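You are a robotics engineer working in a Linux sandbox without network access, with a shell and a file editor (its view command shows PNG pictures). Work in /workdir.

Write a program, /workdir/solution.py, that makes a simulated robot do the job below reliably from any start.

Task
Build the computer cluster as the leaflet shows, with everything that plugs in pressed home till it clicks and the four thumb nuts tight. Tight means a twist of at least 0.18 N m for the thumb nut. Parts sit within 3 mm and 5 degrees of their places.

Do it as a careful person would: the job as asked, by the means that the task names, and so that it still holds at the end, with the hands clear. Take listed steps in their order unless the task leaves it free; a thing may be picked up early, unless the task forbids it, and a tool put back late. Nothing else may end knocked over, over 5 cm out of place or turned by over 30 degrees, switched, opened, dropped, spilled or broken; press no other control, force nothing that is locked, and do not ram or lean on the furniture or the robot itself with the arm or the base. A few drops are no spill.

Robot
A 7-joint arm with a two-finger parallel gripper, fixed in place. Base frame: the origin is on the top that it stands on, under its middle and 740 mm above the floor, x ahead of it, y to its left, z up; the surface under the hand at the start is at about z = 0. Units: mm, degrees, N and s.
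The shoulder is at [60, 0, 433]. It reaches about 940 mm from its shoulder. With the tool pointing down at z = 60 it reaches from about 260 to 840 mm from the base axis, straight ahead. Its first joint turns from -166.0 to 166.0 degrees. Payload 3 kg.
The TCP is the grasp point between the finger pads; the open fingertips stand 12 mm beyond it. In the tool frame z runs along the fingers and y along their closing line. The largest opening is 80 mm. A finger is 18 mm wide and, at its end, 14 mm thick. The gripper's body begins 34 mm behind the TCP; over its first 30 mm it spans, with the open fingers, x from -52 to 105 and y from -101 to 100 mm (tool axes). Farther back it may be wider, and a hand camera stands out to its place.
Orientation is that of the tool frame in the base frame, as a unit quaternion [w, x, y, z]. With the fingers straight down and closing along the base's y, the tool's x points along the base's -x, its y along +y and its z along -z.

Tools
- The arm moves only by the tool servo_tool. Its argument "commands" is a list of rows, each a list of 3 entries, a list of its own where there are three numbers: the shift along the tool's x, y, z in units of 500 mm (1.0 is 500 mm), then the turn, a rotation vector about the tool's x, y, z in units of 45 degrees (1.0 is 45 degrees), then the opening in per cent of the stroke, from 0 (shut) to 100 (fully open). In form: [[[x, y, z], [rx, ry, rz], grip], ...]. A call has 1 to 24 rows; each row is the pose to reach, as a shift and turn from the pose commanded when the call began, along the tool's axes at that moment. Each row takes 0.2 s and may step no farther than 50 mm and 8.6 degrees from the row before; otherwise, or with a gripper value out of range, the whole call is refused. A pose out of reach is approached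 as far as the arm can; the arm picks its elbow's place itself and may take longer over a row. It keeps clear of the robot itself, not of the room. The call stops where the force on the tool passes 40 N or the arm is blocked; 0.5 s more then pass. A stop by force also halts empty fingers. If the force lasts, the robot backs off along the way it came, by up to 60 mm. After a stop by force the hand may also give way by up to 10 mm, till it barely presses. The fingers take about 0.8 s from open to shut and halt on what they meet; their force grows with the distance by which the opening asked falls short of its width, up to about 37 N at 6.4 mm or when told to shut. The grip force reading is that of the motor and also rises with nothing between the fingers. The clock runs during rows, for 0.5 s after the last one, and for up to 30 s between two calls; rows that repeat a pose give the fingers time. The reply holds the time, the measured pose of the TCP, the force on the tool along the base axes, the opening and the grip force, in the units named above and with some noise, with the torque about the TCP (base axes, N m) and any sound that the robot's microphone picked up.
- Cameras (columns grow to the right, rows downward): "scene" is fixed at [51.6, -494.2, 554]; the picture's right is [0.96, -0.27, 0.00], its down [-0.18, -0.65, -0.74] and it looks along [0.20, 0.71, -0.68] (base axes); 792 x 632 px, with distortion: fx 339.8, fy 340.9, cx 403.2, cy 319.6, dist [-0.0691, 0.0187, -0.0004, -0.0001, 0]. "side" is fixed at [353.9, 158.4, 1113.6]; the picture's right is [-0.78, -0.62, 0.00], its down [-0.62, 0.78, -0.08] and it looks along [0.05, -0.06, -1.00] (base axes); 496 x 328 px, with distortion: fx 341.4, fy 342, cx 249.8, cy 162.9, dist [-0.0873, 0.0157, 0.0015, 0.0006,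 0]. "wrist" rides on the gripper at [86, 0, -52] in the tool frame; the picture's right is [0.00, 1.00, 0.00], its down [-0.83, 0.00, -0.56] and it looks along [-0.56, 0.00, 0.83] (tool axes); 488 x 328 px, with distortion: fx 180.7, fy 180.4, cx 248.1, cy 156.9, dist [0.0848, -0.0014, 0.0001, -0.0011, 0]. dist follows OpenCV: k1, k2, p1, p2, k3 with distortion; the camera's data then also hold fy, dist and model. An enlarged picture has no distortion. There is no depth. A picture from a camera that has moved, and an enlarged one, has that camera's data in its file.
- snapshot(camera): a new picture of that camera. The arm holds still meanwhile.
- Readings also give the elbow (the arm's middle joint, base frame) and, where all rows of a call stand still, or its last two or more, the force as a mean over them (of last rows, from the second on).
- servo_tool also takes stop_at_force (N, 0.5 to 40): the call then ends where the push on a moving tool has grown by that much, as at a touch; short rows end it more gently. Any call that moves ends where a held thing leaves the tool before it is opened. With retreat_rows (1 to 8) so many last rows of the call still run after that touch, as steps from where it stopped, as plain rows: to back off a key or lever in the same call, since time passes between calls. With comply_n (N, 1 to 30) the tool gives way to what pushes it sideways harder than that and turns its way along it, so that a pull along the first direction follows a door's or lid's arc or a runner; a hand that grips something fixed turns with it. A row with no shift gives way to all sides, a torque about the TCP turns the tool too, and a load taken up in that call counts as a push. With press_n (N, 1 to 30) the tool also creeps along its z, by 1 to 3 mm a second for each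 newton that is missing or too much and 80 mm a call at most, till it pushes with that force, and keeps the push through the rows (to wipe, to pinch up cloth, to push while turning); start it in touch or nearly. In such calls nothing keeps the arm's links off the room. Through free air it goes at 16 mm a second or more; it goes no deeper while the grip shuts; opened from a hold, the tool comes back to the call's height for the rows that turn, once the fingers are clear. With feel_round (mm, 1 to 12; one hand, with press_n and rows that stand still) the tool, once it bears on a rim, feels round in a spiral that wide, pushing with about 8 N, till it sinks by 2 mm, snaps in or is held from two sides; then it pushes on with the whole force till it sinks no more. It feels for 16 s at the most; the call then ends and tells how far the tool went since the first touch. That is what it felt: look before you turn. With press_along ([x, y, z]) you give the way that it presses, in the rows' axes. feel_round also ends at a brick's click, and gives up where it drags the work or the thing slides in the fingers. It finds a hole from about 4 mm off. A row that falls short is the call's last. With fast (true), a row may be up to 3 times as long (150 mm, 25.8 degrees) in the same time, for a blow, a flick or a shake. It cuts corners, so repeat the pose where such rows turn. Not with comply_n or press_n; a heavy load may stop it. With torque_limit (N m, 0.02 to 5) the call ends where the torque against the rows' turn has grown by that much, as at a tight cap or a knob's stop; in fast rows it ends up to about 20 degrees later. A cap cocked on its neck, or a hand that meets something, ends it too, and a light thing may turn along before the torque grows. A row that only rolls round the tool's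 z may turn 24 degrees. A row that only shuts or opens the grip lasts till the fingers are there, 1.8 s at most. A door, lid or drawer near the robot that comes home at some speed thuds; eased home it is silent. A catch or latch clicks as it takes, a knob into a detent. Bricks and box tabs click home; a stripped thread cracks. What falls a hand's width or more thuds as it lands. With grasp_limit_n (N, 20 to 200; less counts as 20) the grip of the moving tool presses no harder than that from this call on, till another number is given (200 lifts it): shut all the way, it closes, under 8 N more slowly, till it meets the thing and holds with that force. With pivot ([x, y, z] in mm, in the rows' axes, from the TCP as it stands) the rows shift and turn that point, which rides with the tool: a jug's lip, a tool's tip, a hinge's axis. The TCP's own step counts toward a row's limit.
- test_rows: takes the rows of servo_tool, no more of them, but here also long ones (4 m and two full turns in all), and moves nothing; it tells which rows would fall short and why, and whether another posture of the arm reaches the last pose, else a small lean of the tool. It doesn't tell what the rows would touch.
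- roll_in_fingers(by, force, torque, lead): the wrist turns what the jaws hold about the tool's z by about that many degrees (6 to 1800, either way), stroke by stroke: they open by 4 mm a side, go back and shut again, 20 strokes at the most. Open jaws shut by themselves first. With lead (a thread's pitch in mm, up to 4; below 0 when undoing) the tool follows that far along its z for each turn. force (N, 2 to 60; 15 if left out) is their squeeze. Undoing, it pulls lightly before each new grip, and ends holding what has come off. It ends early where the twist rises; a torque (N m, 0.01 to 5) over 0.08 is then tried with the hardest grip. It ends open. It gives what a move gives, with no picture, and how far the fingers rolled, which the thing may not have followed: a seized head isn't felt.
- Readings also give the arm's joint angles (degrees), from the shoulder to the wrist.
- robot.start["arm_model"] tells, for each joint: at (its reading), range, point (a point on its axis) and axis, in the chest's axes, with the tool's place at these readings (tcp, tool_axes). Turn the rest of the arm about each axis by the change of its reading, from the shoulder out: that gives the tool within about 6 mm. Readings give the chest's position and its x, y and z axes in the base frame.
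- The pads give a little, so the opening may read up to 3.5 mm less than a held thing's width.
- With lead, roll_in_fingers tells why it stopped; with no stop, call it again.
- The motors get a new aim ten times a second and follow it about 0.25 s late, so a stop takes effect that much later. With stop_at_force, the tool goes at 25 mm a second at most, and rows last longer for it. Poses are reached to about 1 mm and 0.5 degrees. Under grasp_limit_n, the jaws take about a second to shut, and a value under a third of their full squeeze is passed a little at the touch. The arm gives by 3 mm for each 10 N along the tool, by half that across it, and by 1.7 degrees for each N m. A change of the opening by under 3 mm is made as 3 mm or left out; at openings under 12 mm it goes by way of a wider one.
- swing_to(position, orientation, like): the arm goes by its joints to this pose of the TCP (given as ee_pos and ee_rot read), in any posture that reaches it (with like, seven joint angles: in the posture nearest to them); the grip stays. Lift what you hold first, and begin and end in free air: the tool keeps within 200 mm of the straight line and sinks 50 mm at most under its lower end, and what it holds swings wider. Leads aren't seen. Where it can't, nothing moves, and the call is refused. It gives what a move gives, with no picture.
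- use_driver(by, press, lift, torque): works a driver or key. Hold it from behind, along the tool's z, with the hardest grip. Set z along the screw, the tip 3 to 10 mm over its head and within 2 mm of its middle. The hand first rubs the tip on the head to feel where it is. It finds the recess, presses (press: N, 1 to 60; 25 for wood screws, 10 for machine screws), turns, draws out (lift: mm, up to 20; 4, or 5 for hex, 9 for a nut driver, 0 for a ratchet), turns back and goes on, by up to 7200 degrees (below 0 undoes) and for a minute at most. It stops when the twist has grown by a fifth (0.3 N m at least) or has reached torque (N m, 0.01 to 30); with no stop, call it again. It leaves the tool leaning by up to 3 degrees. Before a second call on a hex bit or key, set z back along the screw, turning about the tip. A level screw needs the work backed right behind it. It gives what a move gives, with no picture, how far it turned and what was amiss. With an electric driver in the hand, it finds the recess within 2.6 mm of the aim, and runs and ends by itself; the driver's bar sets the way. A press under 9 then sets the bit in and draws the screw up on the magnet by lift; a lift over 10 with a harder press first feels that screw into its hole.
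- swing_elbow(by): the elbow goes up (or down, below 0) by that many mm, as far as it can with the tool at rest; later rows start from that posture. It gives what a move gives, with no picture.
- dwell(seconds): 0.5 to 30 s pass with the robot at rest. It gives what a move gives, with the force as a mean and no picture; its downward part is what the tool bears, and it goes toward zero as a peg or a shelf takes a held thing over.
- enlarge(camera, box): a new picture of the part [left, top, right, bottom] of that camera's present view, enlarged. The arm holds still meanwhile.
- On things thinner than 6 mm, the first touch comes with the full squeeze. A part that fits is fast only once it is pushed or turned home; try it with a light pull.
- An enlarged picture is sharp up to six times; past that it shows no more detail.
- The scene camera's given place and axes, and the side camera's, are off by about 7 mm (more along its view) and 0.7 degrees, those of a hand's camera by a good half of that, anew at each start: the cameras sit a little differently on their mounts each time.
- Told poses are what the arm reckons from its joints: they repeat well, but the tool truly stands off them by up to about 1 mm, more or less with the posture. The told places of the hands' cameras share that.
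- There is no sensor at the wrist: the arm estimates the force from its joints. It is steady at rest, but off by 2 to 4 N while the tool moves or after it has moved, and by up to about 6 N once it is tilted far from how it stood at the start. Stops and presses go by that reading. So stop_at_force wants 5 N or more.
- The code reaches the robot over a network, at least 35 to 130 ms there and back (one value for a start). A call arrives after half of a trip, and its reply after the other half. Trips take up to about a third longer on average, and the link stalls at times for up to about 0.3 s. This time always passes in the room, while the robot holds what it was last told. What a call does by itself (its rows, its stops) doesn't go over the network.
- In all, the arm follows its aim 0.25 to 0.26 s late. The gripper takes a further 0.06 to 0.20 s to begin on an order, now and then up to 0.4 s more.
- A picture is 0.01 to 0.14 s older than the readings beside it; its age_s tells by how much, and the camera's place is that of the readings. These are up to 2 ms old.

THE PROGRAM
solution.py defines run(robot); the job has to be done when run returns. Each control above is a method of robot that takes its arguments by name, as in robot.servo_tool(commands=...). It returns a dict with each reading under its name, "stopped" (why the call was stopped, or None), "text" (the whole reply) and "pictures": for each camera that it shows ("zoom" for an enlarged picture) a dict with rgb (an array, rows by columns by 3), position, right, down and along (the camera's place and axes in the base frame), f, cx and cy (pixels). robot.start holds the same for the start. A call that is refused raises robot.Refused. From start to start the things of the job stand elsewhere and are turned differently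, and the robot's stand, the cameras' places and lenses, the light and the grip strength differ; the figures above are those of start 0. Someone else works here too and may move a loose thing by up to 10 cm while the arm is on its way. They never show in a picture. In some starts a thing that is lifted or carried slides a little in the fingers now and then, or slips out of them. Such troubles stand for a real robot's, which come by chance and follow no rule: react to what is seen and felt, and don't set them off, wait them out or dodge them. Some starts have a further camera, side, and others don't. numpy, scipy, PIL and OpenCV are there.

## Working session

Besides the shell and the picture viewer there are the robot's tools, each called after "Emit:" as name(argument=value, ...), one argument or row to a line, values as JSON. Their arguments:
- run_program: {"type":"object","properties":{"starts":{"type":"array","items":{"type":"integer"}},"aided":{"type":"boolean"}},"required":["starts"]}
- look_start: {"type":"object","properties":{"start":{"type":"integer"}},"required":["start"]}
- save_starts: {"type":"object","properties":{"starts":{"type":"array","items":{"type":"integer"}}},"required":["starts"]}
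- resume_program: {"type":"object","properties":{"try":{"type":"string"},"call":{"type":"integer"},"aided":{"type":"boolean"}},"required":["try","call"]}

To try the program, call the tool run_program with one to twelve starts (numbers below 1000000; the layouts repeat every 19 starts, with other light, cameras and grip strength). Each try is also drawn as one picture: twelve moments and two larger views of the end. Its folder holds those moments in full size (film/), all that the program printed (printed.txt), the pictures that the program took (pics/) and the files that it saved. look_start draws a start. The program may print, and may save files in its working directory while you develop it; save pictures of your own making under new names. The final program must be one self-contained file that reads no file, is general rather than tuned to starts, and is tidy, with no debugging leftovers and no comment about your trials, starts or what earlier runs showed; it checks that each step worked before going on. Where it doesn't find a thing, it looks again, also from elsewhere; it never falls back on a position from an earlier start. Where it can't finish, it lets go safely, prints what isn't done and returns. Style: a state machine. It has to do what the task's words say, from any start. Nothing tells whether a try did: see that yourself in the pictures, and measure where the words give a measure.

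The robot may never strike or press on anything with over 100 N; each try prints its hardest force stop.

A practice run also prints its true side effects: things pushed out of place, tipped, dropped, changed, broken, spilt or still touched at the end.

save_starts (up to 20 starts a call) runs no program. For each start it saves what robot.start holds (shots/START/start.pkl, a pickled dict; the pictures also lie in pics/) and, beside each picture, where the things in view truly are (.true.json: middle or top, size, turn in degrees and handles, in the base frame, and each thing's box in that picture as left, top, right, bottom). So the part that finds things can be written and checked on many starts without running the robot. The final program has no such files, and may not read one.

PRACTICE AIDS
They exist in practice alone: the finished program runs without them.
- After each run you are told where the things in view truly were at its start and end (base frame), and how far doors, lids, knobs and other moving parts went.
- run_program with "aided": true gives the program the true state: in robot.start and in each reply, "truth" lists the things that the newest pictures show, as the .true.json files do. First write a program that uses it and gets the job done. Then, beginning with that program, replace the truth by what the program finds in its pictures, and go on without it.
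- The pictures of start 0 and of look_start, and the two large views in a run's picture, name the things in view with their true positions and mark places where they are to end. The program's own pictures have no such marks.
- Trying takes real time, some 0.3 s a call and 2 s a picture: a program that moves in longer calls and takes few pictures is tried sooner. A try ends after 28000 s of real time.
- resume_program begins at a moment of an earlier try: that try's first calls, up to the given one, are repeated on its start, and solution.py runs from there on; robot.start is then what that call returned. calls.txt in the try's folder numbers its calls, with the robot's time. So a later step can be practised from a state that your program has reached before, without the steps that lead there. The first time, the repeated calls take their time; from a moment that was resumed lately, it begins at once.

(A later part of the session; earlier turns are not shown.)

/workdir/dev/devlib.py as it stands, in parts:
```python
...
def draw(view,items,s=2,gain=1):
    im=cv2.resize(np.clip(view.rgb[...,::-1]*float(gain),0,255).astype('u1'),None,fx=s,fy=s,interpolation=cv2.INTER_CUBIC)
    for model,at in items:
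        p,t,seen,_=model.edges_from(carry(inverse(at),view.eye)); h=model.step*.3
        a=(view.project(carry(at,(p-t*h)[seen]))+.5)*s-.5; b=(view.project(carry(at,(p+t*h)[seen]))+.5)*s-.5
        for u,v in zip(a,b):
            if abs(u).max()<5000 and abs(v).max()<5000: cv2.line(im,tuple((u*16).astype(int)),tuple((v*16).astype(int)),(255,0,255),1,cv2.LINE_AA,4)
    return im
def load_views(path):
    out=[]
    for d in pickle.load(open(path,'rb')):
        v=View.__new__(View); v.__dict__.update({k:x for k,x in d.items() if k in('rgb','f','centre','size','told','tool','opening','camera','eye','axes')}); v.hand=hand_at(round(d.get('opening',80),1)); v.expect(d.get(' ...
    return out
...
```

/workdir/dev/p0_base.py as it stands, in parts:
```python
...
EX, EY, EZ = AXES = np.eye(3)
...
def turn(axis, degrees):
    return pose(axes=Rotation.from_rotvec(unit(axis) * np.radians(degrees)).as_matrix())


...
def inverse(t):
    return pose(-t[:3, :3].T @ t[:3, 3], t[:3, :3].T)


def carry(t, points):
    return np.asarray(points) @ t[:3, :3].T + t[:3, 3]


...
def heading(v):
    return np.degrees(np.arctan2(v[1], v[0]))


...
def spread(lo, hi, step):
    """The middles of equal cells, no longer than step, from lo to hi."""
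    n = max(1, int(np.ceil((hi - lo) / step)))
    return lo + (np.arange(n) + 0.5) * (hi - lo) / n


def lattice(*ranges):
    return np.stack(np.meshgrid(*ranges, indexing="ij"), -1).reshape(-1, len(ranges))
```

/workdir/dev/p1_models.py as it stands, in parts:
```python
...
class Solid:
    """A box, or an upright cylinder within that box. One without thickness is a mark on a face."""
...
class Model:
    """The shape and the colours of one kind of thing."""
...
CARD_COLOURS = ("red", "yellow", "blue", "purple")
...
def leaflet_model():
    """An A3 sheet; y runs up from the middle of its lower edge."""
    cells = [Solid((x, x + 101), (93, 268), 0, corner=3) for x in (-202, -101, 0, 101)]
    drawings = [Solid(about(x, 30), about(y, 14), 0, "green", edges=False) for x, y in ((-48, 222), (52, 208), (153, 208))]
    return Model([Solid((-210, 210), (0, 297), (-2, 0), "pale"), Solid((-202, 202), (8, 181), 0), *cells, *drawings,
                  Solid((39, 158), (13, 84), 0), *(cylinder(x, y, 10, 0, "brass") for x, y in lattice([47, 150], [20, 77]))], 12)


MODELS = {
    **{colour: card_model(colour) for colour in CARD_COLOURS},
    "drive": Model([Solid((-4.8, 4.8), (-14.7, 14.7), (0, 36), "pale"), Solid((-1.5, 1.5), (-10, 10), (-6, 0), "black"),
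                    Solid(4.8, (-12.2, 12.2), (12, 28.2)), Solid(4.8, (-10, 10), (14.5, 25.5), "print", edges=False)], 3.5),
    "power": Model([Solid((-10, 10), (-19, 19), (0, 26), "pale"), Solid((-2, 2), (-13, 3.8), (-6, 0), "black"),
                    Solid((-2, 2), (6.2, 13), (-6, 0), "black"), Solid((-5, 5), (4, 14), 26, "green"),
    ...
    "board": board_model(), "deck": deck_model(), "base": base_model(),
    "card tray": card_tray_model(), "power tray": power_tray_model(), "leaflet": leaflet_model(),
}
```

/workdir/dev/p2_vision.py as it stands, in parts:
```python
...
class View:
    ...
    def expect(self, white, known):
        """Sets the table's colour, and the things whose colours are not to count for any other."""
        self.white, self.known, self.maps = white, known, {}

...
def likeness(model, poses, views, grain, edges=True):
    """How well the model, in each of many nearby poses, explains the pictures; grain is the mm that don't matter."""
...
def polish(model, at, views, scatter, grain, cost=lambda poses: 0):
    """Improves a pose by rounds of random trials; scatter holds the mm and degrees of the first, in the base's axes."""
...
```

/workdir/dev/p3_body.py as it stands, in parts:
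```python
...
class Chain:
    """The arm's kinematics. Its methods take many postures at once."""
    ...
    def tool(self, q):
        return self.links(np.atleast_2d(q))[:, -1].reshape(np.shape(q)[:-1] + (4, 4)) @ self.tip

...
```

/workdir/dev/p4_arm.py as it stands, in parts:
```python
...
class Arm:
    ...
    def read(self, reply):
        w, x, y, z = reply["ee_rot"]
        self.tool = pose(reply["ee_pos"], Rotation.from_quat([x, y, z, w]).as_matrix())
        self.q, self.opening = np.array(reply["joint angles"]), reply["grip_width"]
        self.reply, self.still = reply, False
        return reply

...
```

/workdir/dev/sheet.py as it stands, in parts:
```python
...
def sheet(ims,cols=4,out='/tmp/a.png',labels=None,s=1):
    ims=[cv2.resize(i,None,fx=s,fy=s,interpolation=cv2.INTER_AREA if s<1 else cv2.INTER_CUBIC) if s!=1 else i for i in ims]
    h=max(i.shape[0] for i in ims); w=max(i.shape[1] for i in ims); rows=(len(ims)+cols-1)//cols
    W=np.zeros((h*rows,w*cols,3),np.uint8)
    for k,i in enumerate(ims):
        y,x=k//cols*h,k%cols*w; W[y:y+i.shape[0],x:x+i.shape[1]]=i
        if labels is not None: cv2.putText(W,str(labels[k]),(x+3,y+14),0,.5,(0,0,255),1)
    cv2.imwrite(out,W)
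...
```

View /workdir/start0/pics/000_scene.png

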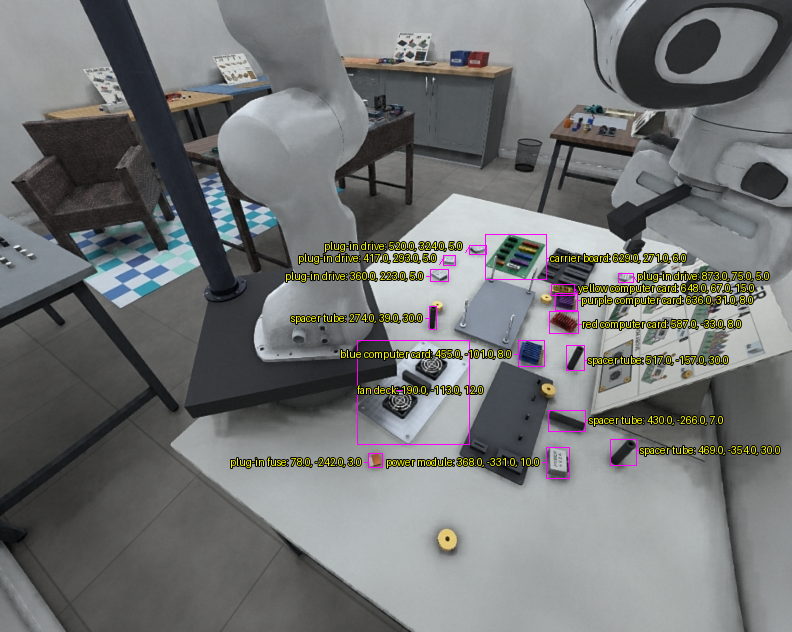

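View /workdir/dev/leaflet.png

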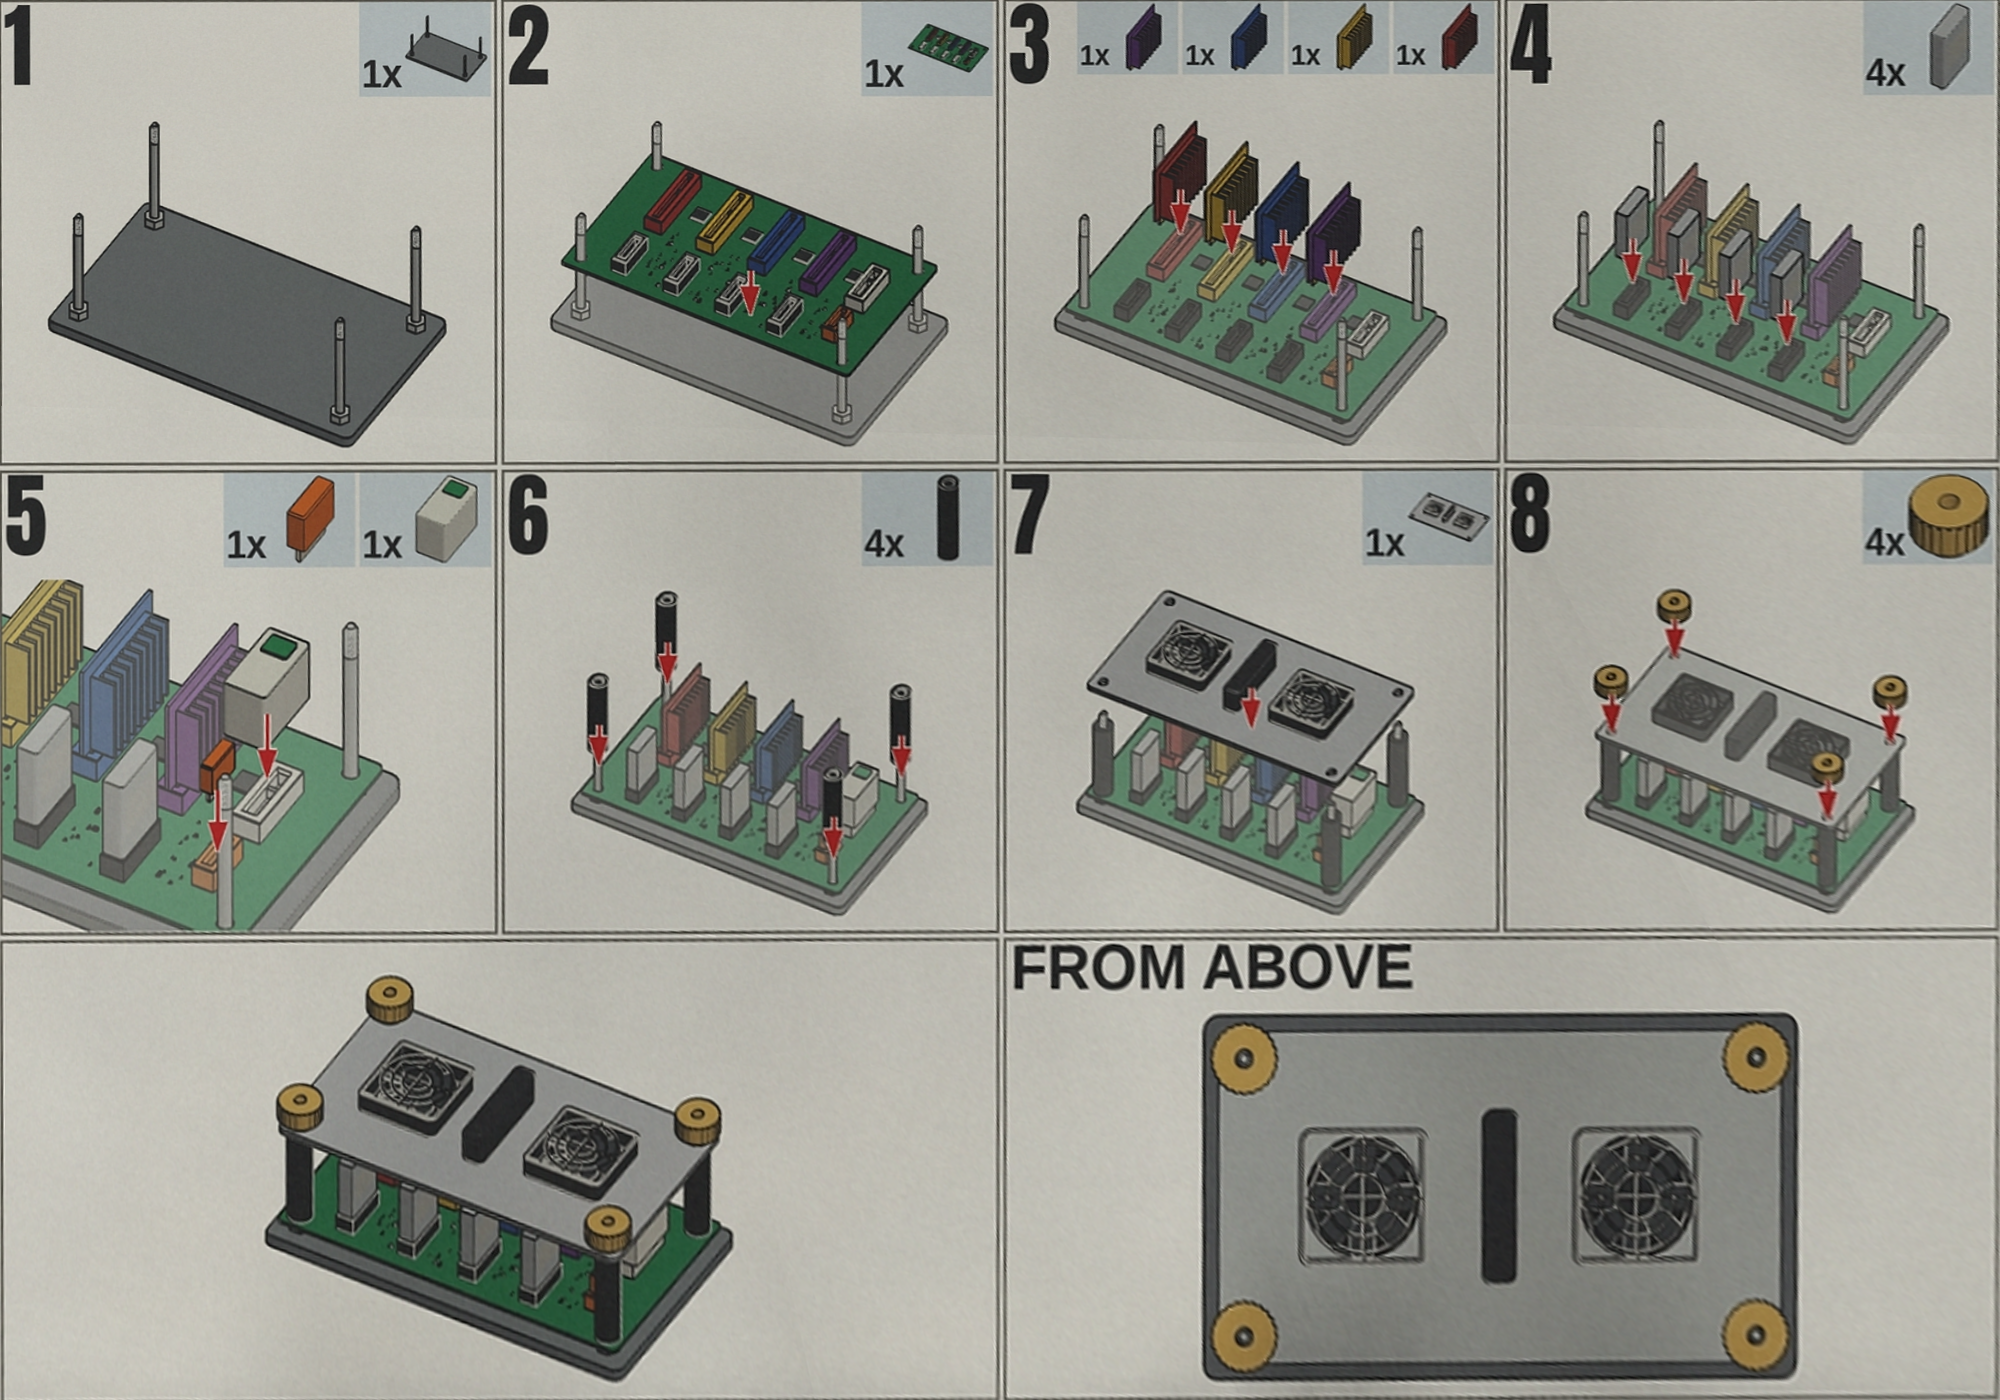

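```bash
cd /workdir && cat show_truth.py; cat dev/sheet.py; python3 show_truth.py 0 9; ls shots/0 shots/0/pics; head -c 1500 shots/0/pics/000_scene.true.json
```

```text
import json,sys,glob,pickle
for s in sys.argv[1:]:
    seen={}
    for f in sorted(glob.glob(f'shots/{s}/pics/*.true.json')):
        d=json.load(open(f))
        for t in d['things']:
            seen[(t['name'],tuple(t['centre']))]=t
    print('start',s, len(seen))
    out=[]
    for k,t in sorted(seen.items()):
        c=t['centre']; n=t['name'].replace(' computer card','').replace('plug-in ','').split()[0]
        out.append(f"{n}({c[0]:.0f},{c[1]:.0f},{c[2]:.0f} y{t['yaw']:.0f} t{t['tilt']})")
    print('  ',' '.join(out))
import pickle,sys,cv2,numpy as np
def sheet(ims,cols=4,out='/tmp/a.png',labels=None,s=1):
    ims=[cv2.resize(i,None,fx=s,fy=s,interpolation=cv2.INTER_AREA if s<1 else cv2.INTER_CUBIC) if s!=1 else i for i in ims]
    h=max(i.shape[0] for i in ims); w=max(i.shape[1] for i in ims); rows=(len(ims)+cols-1)//cols
    W=np.zeros((h*rows,w*cols,3),np.uint8)
    for k,i in enumerate(ims):
        y,x=k//cols*h,k%cols*w; W[y:y+i.shape[0],x:x+i.shape[1]]=i
        if labels is not None: cv2.putText(W,str(labels[k]),(x+3,y+14),0,.5,(0,0,255),1)
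    cv2.imwrite(out,W)
if __name__=='__main__':
    Z=pickle.load(open(sys.argv[1],'rb')); idx=[i for i,z in enumerate(Z) if z['tag'] in sys.argv[2:]]
    sheet([Z[i]['rgb'][...,::-1] for i in idx],labels=idx)
start 0 16
   blue(455,-101,8 y140 t90) carrier(629,271,6 y-137 t0) fan(190,-113,12 y-142 t0) drive(360,223,5 y-63 t90) drive(417,293,5 y65 t90) drive(520,324,5 y14 t90) drive(873,75,5 y134 t90) fuse(78,-242,3 y-178 t90) power(368,-331,10 y-32 t90) purple(636,31,8 y139 t93) red(587,-33,8 y-149 t90) spacer(274,39,30 y78 t0) spacer(430,-266,7 y49 t90) spacer(469,-354,30 y-46 t0) spacer(517,-157,30 y167 t0) yellow(648,67,15 y54 t65)
start 9 16
   blue(437,139,8 y-100 t90) carrier(224,361,6 y-100 t0) fan(169,-254,12 y-111 t0) drive(152,373,6 y170 t89) drive(286,241,5 y148 t90) drive(386,198,5 y10 t90) drive(432,84,5 y140 t90) fuse(291,-408,3 y-160 t90) power(573,-308,10 y-26 t90) purple(412,459,8 y141 t90) red(525,308,8 y47 t90) spacer(302,-303,30 y158 t0) spacer(352,-434,30 y179 t0) spacer(385,-160,34 y104 t0) spacer(443,-233,34 y-34 t0) yellow(503,457,8 y-160 t90)
shots/0:
pics
start.pkl

shots/0/pics:
000_scene.json
000_scene.png
000_scene.true.json
000_side.json
000_side.png
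000_side.true.json
000_wrist.json
000_wrist.png
000_wrist.true.json
{"time_s": 0.0, "things": [{"name": "carrier board", "centre": [629.0, 271.0, 6.0], "size": [222.0, 122.0, 12.0], "yaw": -137.0, "tilt": 0, "foot_top_z": [0.0, 12.0], "box": [485, 234, 546, 279]}, {"name": "spacer tube", "centre": [274.0, 39.0, 30.0], "size": [15.0, 15.0, 60.0], "yaw": 78.0, "tilt": 0, "foot_top_z": [0.0, 60.0], "box": [429, 306, 436, 329]}, {"name": "spacer tube", "centre": [469.0, -354.0, 30.0], "size": [15.0, 15.0, 60.0], "yaw": -46.0, "tilt": 0, "foot_top_z": [0.0, 60.0], "box": [610, 439, 636, 465]}, {"name": "spacer tube", "centre": [517.0, -157.0, 30.0], "size": [15.0, 15.0, 60.0], "yaw": 167.0, "tilt": 0, "foot_top_z": [0.0, 60.0], "box": [566, 345, 584, 370]}, {"name": "spacer tube", "centre": [430.0, -266.0, 7.0], "size": [15.0, 15.0, 60.0], "yaw": 49.0, "tilt": 90, "foot_top_z": [-3.0, 17.0], "box": [548, 410, 585, 431]}, {"name": "fan deck", "centre": [190.0, -113.0, 12.0], "size": [222.0, 122.0, 23.0], "yaw": -142.0, "tilt": 0, "foot_top_z": [0.0, 23.0], "box": [357, 340, 469, 444]}, {"name": "red computer card", "centre": [587.0, -33.0, 8.0], "size": [16.0, 56.0, 49.0], "yaw": -149.0, "tilt": 90, "foot_top_z": [0.0, 16.0], "box": [549, 311, 578, 333]}, {"name": "plug-in drive", "centre": [360.0, 223.0, 5.0], "size": [10.0, 30.0, 42.0], "yaw": -63.0, "tilt": 90, "foot_top_z": [0.0, 10.0], "box": [430, 269, 448, 281]}, {"name": "yellow computer card", "centre": [648.0, 67.0, 15.0], "size": [16.0, 56.0, 49.0], "yaw": 54.0, "tilt": 65, "foot_top_z":
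```

```bash
cd /workdir/dev && git mv 2>/dev/null; mv p3_body.py p4_body.py; mv p4_arm.py p5_arm.py; cat > p3_search.py <<'EOF'
# ----------------------------------------------------------------------------- finding things

PLUGS = (*CARD_COLOURS, "drive", "power", "fuse")
UPRIGHT, ON_BACK = np.eye(4), turn(EY, -90)
RESTS = {**{kind: [ON_BACK, turn(EY, 90), turn(EX, 90), turn(EX, -90), turn(EX, 180), UPRIGHT] for kind in PLUGS},
         "spacer": [UPRIGHT, turn(EX, 90)], "nut": [UPRIGHT, turn(EX, 180), turn(EX, 90)], "leaflet": [turn(EX, 57)]}


class Thing:
    """One thing on the table, where it is believed to be."""

    def __init__(self, kind, at, score=1.0):
        self.kind, self.model, self.at, self.score = kind, MODELS[kind], at, score

    @property
    def middle(self):
        return carry(self.at, self.model.middle)

    def distance(self, points):
        return self.model.distance(carry(inverse(self.at), points))


def resting(model, axes, places):
    """Poses of a model, turned so, with its middle over these places and its lowest point at their height."""
    poses = np.tile(axes, (len(places), 1, 1))
    poses[:, :3, 3] = places - np.r_[carry(axes, model.middle)[:2], carry(axes, model.shell)[:, 2].min()]
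    return poses


def headings(kind, rest, grain):
    """The ways that a thing may be turned on the table, in steps that move its rim by about two grains."""
    if kind in ("spacer", "nut") and abs(rest[2, 2]) > 0.9:
        return [rest]
    full = 180 if kind in ("base", "deck", "spacer") else 360
    return [turn(EZ, yaw) @ rest for yaw in spread(0, full, np.degrees(2 * grain / MODELS[kind].radius))]


def best_poses(kind, rests, places, views, grain, edges=True):
    """For each place the pose that explains the pictures best, and how well."""
    model = MODELS[kind]
    poses, scores = np.zeros((len(places), 4, 4)), np.full(len(places), -1.0)
    for rest in rests:
        for axes in headings(kind, rest, grain if edges else 3 * grain):
            trials = resting(model, axes, places)
            found = likeness(model, trials, views, grain, edges)
            better = found > scores
            poses[better], scores[better] = trials[better], found[better]
    return poses, scores


def peaks(places, scores, gap, count):
    """The best few places, no two within gap of each other."""
    scores, found = scores.copy(), []
    while len(found) < count and len(scores) and scores.max() > 0:
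        found.append(scores.argmax())
        scores[np.linalg.norm(places - places[found[-1]], axis=1) < gap] = 0
    return found


def grain_of(kind):
    return float(np.clip(MODELS[kind].radius / 9, 2.5, 14))


def sightings(kind, rests, places, views, count):
    """The places where something most like this kind of thing shows."""
    grain = grain_of(kind)
    _, scores = best_poses(kind, rests, places, views, 1.5 * grain, edges=False)
    places = places[np.argsort(-scores)[:min(3000, (scores > 0.4 * scores.max()).sum())]]
    poses, scores = best_poses(kind, rests, places, views, 1.3 * grain)
    return [poses[k] for k in peaks(places, scores, 0.6 * MODELS[kind].radius + 8, count)]
EOF
cat > t_search.py <<'EOF'
from devlib import *
import time,json
def truth(s):
    seen={}
    for f in sorted(glob.glob(f'/workdir/shots/{s%19}/pics/*.true.json')):
        for t in json.load(open(f))['things']: seen[(t['name'],tuple(t['centre']))]=t
    return list(seen.values())
def table_white(views):
    px=np.vstack([v.rgb[::8,::8].reshape(-1,3) for v in views]).astype(float); b=px.sum(1); lo,hi=np.percentile(b,[55,85])
    return np.median(px[(b>=lo)&(b<=hi)],0)
if __name__=='__main__':
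  for s in map(int,sys.argv[1:]):
    views=load_views(f'/workdir/runs/007_start{s}/wide.pkl')[:24]; white=table_white(views)
    known=[]
    for kind in ('leaflet','board','deck','base','card tray','power tray'):
        for v in views: v.expect(white,known)
        t0=time.time(); g=grain_of(kind); places=lattice(np.arange(0,1000,1.3*g),np.arange(-700,700,1.3*g),[0.]); places=places[np.linalg.norm(places,axis=1)<1000]
        found=sightings(kind,RESTS.get(kind,[UPRIGHT]),places,views,4); t1=time.time(); out=[]
        for at in found:
            at=polish(MODELS[kind],at,views,(g,g,.01,.01,.01,5),g*.7); sc=likeness(MODELS[kind],at[None],views,g*.4)[0]
            out.append((sc,at))
        out.sort(key=lambda o:-o[0]); known.append(Thing(kind,out[0][1]))
        print(s,kind,f'{t1-t0:.1f}s {time.time()-t1:.1f}s',' | '.join(f'{sc:.2f} {carry(at,MODELS[kind].middle)[:2].round()} {heading(at[:,0]):.0f}' for sc,at in out))
    sheet([draw(v,[(t.model,t.at) for t in known],1) for v in views],cols=4,out=f'/tmp/s{s}.png')
EOF
python3 t_search.py 0 9 & python3 t_search.py 3 13; wait
```

```text
3 leaflet 45.8s 0.8s 0.77 [667.  23.] 92 | 0.75 [669. -81.] 90 | 0.69 [ 666. -200.] 89 | 0.54 [ 132. -192.] 0
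3 board 3.5s 0.5s 0.52 [169. 628.] -113 | 0.13 [ 60. -95.] 91 | 0.12 [450. 670.] 25 | 0.11 [150. -91.] -20
3 deck 2.6s 0.6s 0.52 [218.  67.] 69 | 0.31 [417. 649.] 89 | 0.28 [ 60. -63.] 89 | 0.28 [188. -37.] 76
3 base 1.6s 0.8s 0.54 [283. 354.] 90 | 0.35 [387.  66.] 90 | 0.35 [286. 394.] 101 | 0.31 [415. 679.] 91
3 card tray 2.2s 0.9s 0.52 [416. 639.] -90 | 0.32 [ 39. 183.] -90 | 0.31 [363.   8.] 4 | 0.27 [368. 100.] 8
3 power tray 2.7s 0.6s 0.73 [399.  67.] -90 | 0.43 [ 62. 162.] 90 | 0.39 [ 65. -59.] -90 | 0.38 [ -1. 201.] -8
13 leaflet 44.0s 0.7s 0.73 [ 341. -463.] -0 | 0.71 [ 190. -462.] -1 | 0.65 [ 668. -348.] 89 | 0.58 [692. 240.] 95
13 board 2.9s 0.4s 0.52 [221. 430.] -113 | 0.16 [148.  71.] -13 | 0.15 [ 55. -66.] 89 | 0.15 [250. 565.] -85
13 deck 2.3s 0.5s 0.56 [ 150. -258.] 78 | 0.33 [ 56. -67.] 89 | 0.32 [364. 362.] 64 | 0.23 [239.  -7.] 0
13 base 1.2s 0.7s 0.50 [283.  50.] 90 | 0.38 [ 390. -230.] 92 | 0.30 [ 158. -254.] 76 | 0.24 [ 414. -129.] 80
13 card tray 1.9s 0.6s 0.71 [358. 354.] -115 | 0.49 [ 397. -259.] 90 | 0.32 [ 366. -182.] 7 | 0.31 [ 38. 184.] -91
13 power tray 2.2s 0.6s 0.74 [ 398. -234.] -90 | 0.45 [ 62. 125.] 91 | 0.43 [  0. 185.] 0 | 0.40 [62. 58.] 90
0 leaflet 49.6s 0.8s 0.78 [ 381. -637.] 65 | 0.54 [   1. -131.] -45 | 0.54 [1043.  122.] 45 | 0.43 [737. 379.] 135
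0 board 3.3s 1.4s 0.63 [626. 269.] -137 | 0.14 [  50. -104.] 105 | 0.11 [515. -13.] 176 | 0.09 [532. 297.] 136
0 deck 2.2s 0.6s 0.53 [ 189. -111.] 39 | 0.36 [744. 165.] 39 | 0.33 [ 58. -66.] 91 | 0.25 [   9. -124.] 14
0 base 2.2s 1.4s 0.49 [445.  48.] 45 | 0.37 [ 344. -225.] 43 | 0.26 [341. -45.] 41 | 0.20 [ 261. -119.] 48
0 card tray 5.2s 1.3s 0.72 [732. 161.] -141 | 0.35 [145. 706.] 44 | 0.31 [ 357. -156.] -46 | 0.29 [ 48. 183.] -99
0 power tray 3.0s 0.4s 0.72 [ 339. -220.] -135 | 0.45 [ 61. 119.] 91 | 0.40 [230. 712.] -160 | 0.38 [ -1. 193.] -6
9 leaflet 42.2s 0.6s 0.74 [ 345. -461.] 0 | 0.73 [ 239. -461.] -0 | 0.63 [ 685. -370.] 89 | 0.61 [ 684. -191.] 84
9 board 3.2s 0.9s 0.61 [227. 368.] -100 | 0.22 [241. 442.] -101 | 0.20 [218. 293.] -91 | 0.15 [419. 162.] -92
9 deck 2.7s 0.9s 0.56 [ 173. -256.] 68 | 0.33 [409. 341.] 89 | 0.29 [ 207. -170.] 69 | 0.15 [ 111. -113.] 40
9 base 1.2s 0.8s 0.47 [287.  51.] 90 | 0.35 [ 393. -228.] 91 | 0.32 [ 179. -251.] 69 | 0.27 [249. -11.] 14
9 card tray 2.5s 0.9s 0.72 [407. 331.] -90 | 0.32 [ 41. 186.] -90 | 0.32 [ 431. -175.] -176 | 0.31 [ 369. -173.] 3
9 power tray 2.2s 0.6s 0.72 [ 402. -232.] -90 | 0.45 [ 65. 129.] 91 | 0.40 [67. 18.] 90 | 0.37 [  2. 205.] -5
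```

View /tmp/s13.png

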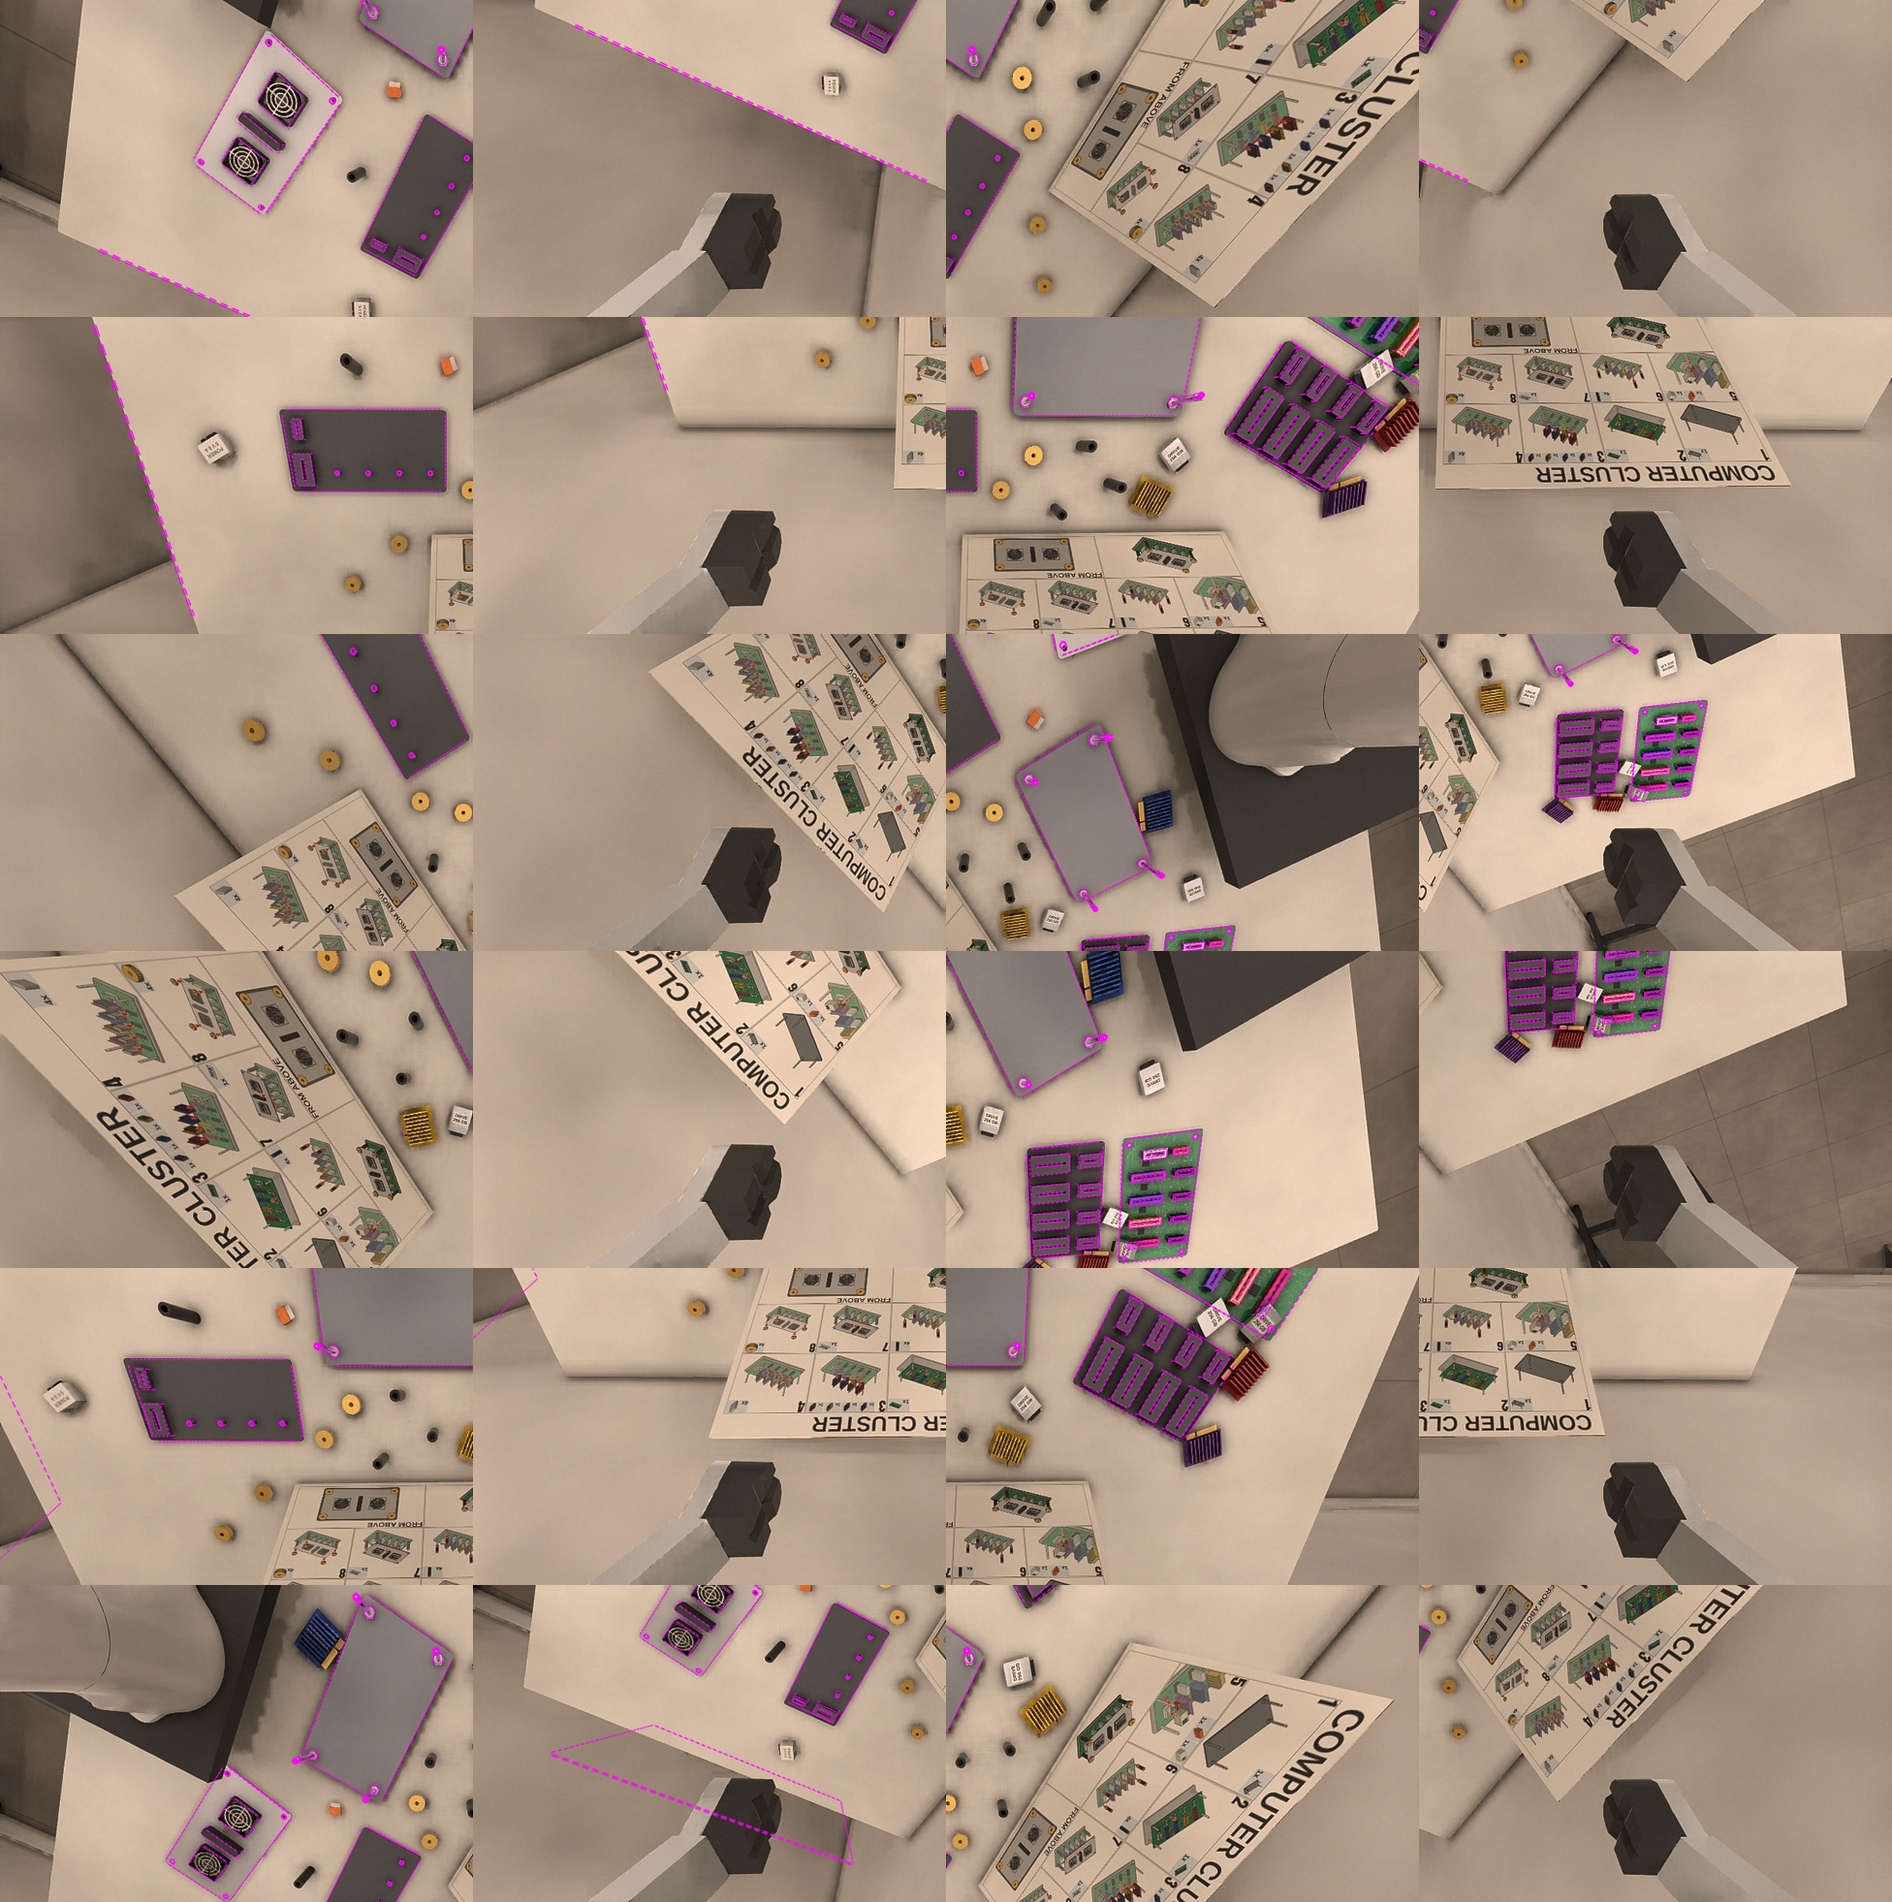

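```bash
cd /workdir/dev && python3 - <<'EOF'
s=open('p1_models.py').read()
s=s.replace('Solid((-210, 210), (0, 297), (-2, 0), "pale"),','Solid((-210, 210), (0, 297), (-2, 0)),')
open('p1_models.py','w').write(s)
EOF
sed -i "s/for kind in ('leaflet','board','deck','base','card tray','power tray')/for kind in ('board','leaflet')/" t_search.py; python3 t_search.py 0 9 & python3 t_search.py 3 13; wait
```

```text
3 board 4.1s 0.5s 0.52 [169. 628.] -113 | 0.13 [ 60. -95.] 91 | 0.12 [450. 670.] 25 | 0.11 [150. -91.] -20
3 leaflet 4.0s 1.2s 0.46 [611. 345.] -89 | 0.14 [320. 547.] -17 | 0.12 [345. 358.] 58 | 0.11 [513. 488.] -83
13 board 4.9s 0.6s 0.52 [221. 430.] -113 | 0.16 [148.  71.] -13 | 0.15 [ 55. -66.] 89 | 0.15 [250. 565.] -85
13 leaflet 7.7s 2.0s 0.50 [595.  68.] -89 | 0.13 [ 381. -127.] 87 | 0.12 [310. 249.] -16 | 0.00 [ 670. -246.] 102
0 board 3.9s 1.5s 0.63 [626. 269.] -137 | 0.14 [  50. -104.] 105 | 0.11 [515. -13.] 176 | 0.09 [532. 297.] 136
0 leaflet 6.9s 2.6s 0.50 [ 680. -171.] -134 | 0.08 [567.  81.] 26 | 0.00 [ 524. -337.] 30 | 0.00 [ 834. -155.] 30
9 board 5.1s 0.9s 0.61 [227. 368.] -100 | 0.22 [241. 442.] -101 | 0.20 [218. 293.] -91 | 0.15 [419. 162.] -92
9 leaflet 5.9s 2.6s 0.43 [601.  49.] -89 | 0.15 [321. -42.] 36 | 0.09 [398. 120.] -72 | 0.00 [ 597. -173.] 78
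```

```bash
cd /workdir/dev && python3 - <<'EOF'
s=open('p1_models.py').read()
s=s.replace('''    return Model([Solid((-210, 210), (0, 297), (-2, 0)), Solid((-202, 202), (8, 181), 0), *cells, *drawings,
''','''    prop = [Solid((-190, 190), (0.65 * depth, 297 - 1.55 * depth), (-depth, -2), edges=False) for depth in (40, 80, 120)]
    return Model([Solid((-210, 210), (0, 297), (-2, 0)), *prop, Solid((-202, 202), (8, 181), 0), *cells, *drawings,
''')
s=s.replace('''"leaflet": leaflet_model(),
''','''"leaflet": leaflet_model(),
    "stand": Model([Solid((-180, 147), (-127, 217), (68, 100)), Solid((-200, -180), (-127, 217), (100, 900))], 12),
''')
open('p1_models.py','w').write(s)
EOF
python3 - <<'EOF'
import sys; sys.path.insert(0,'/workdir/dev')
from devlib import *
for k,m in MODELS.items(): print(k,len(m.shell),len(m.edges),m.middle,round(m.radius))
import pickle
st=pickle.load(open('/workdir/shots/9/start.pkl','rb')); print(st.keys()); c=Chain(st); print(c.lo,c.hi); print(c.points); print(c.tool(np.array(st['joint angles'])), st['ee_pos'])
for s in range(19):
    st=pickle.load(open(f'/workdir/shots/{s}/start.pkl','rb')); print(s,st['ee_pos'],st['joint angles'],list(st['pictures']))
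EOF
```

```text
red 2900 195 [ 5.5  0.  17.5] 38
yellow 2900 195 [ 5.5  0.  17.5] 38
blue 2900 195 [ 5.5  0.  17.5] 38
purple 2900 195 [ 5.5  0.  17.5] 38
drive 856 128 [ 0.  0. 15.] 26
power 1146 142 [ 0.  0. 10.] 27
fuse 366 96 [0.  0.  3.5] 14
spacer 525 54 [ 0.  0. 30.] 32
nut 472 57 [0. 0. 8.] 20
board 5538 496 [0.  0.  5.8] 127
deck 4440 288 [ 0.   0.  11.5] 127
base 2494 516 [ 0.    0.   45.25] 143
card tray 7740 456 [0.   0.   7.75] 116
power tray 2282 344 [0.  0.  9.5] 129
leaflet 5523 598 [  0.  148.5 -60. ] 264
stand 6880 574 [-26.5  45.  484. ] 482
dict_keys(['stopped', 'text', 'time', 'ee_pos', 'ee_rot', 'force', 'torque', 'grip_width', 'gripper_force', 'joint angles', 'elbow', 'chest position', 'chest axes', 'pictures', 'arm_model'])
[-164.  -99. -164.    6. -164.  -33. -209.] [164.  99. 164. 174. 164. 179. 119.]
[[  60.      0.2   433.  ]
 [  60.      0.2   433.  ]
 [  59.97    0.19  748.99]
 [ 142.48    0.23  749.03]
 [  60.      0.23 1133.03]
 [  60.      0.23 1133.03]
 [ -27.95    0.26 1240.  ]]
[[ -1.    -0.     0.   485.18]
 [ -0.     1.     0.   -13.9 ]
 [ -0.     0.    -1.   262.21]
 [  0.     0.     0.     1.  ]] [485.1, -14.1, 261.8]
0 [451.9, -253.9, 333.0] [-32.7, -5.7, -0.2, 141.2, 0.0, 44.5, -32.8] ['scene', 'wrist', 'side']
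1 [475.1, 97.1, 280.1] [10.3, -5.6, 2.8, 150.7, 0.5, 34.8, 12.7] ['scene', 'wrist', 'side']
2 [500.1, -28.0, 240.6] [-9.9, 2.5, 6.2, 148.9, -0.7, 28.5, -3.4] ['scene', 'wrist', 'side']
3 [325.8, 359.5, 266.7] [53.3, -0.5, 0.2, 147.3, 0.0, 33.2, 53.5] ['scene', 'wrist', 'side']
4 [184.4, 448.9, 245.3] [74.5, 5.2, 0.0, 144.1, 0.0, 30.7, 74.5] ['scene', 'wrist', 'side']
5 [517.0, -168.8, 246.9] [-31.7, 8.0, 11.1, 140.0, -2.9, 32.3, -18.3] ['scene', 'wrist', 'side']
6 [485.2, 12.5, 314.6] [0.8, -10.4, 0.8, 149.6, 0.2, 40.7, 1.5] ['scene', 'wrist', 'side']
7 [475.4, -96.3, 306.8] [21.2, -11.1, -35.1, 149.6, -9.9, 39.9, -5.7] ['scene', 'wrist', 'side']
8 [486.0, 277.6, 303.6] [32.9, 3.9, 0.3, 134.5, 0.0, 41.6, 33.2] ['scene', 'wrist', 'side']
9 [485.1, -14.1, 261.8] [40.4, -4.1, -43.1, 151.4, -5.1, 31.6, 1.7] ['scene', 'wrist', 'side']
10 [481.7, -57.4, 286.9] [22.8, -7.7, -31.4, 150.7, -6.9, 36.2, -2.9] ['scene', 'wrist', 'side']
11 [345.9, 340.7, 246.8] [49.7, 2.1, 0.3, 148.1, 0.0, 29.8, 50.0] ['scene', 'wrist', 'side']
12 [483.1, -46.0, 299.4] [10.6, -8.7, -17.2, 150.2, -4.2, 38.2, -3.2] ['scene', 'wrist', 'side']
13 [186.7, 352.6, 341.8] [69.0, -22.9, 1.3, 156.9, 0.7, 46.0, 69.7] ['scene', 'wrist', 'side']
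14 [485.0, 9.2, 302.2] [0.7, -8.8, 0.5, 150.2, 0.1, 38.6, 1.1] ['scene', 'wrist', 'side']
15 [489.7, 271.4, 309.7] [31.4, 3.2, 0.9, 134.3, -0.1, 42.5, 32.4] ['scene', 'wrist', 'side']
16 [460.5, 152.1, 241.1] [20.4, 0.8, 0.4, 151.1, 0.0, 28.1, 20.8] ['scene', 'wrist', 'side']
17 [446.2, 54.1, 311.6] [4.9, -16.1, 3.2, 156.1, 1.4, 40.0, 6.9] ['scene', 'wrist', 'side']
18 [493.6, 107.5, 296.8] [12.2, -4.7, 1.7, 146.5, 0.2, 38.1, 13.8] ['scene', 'wrist', 'side']
```

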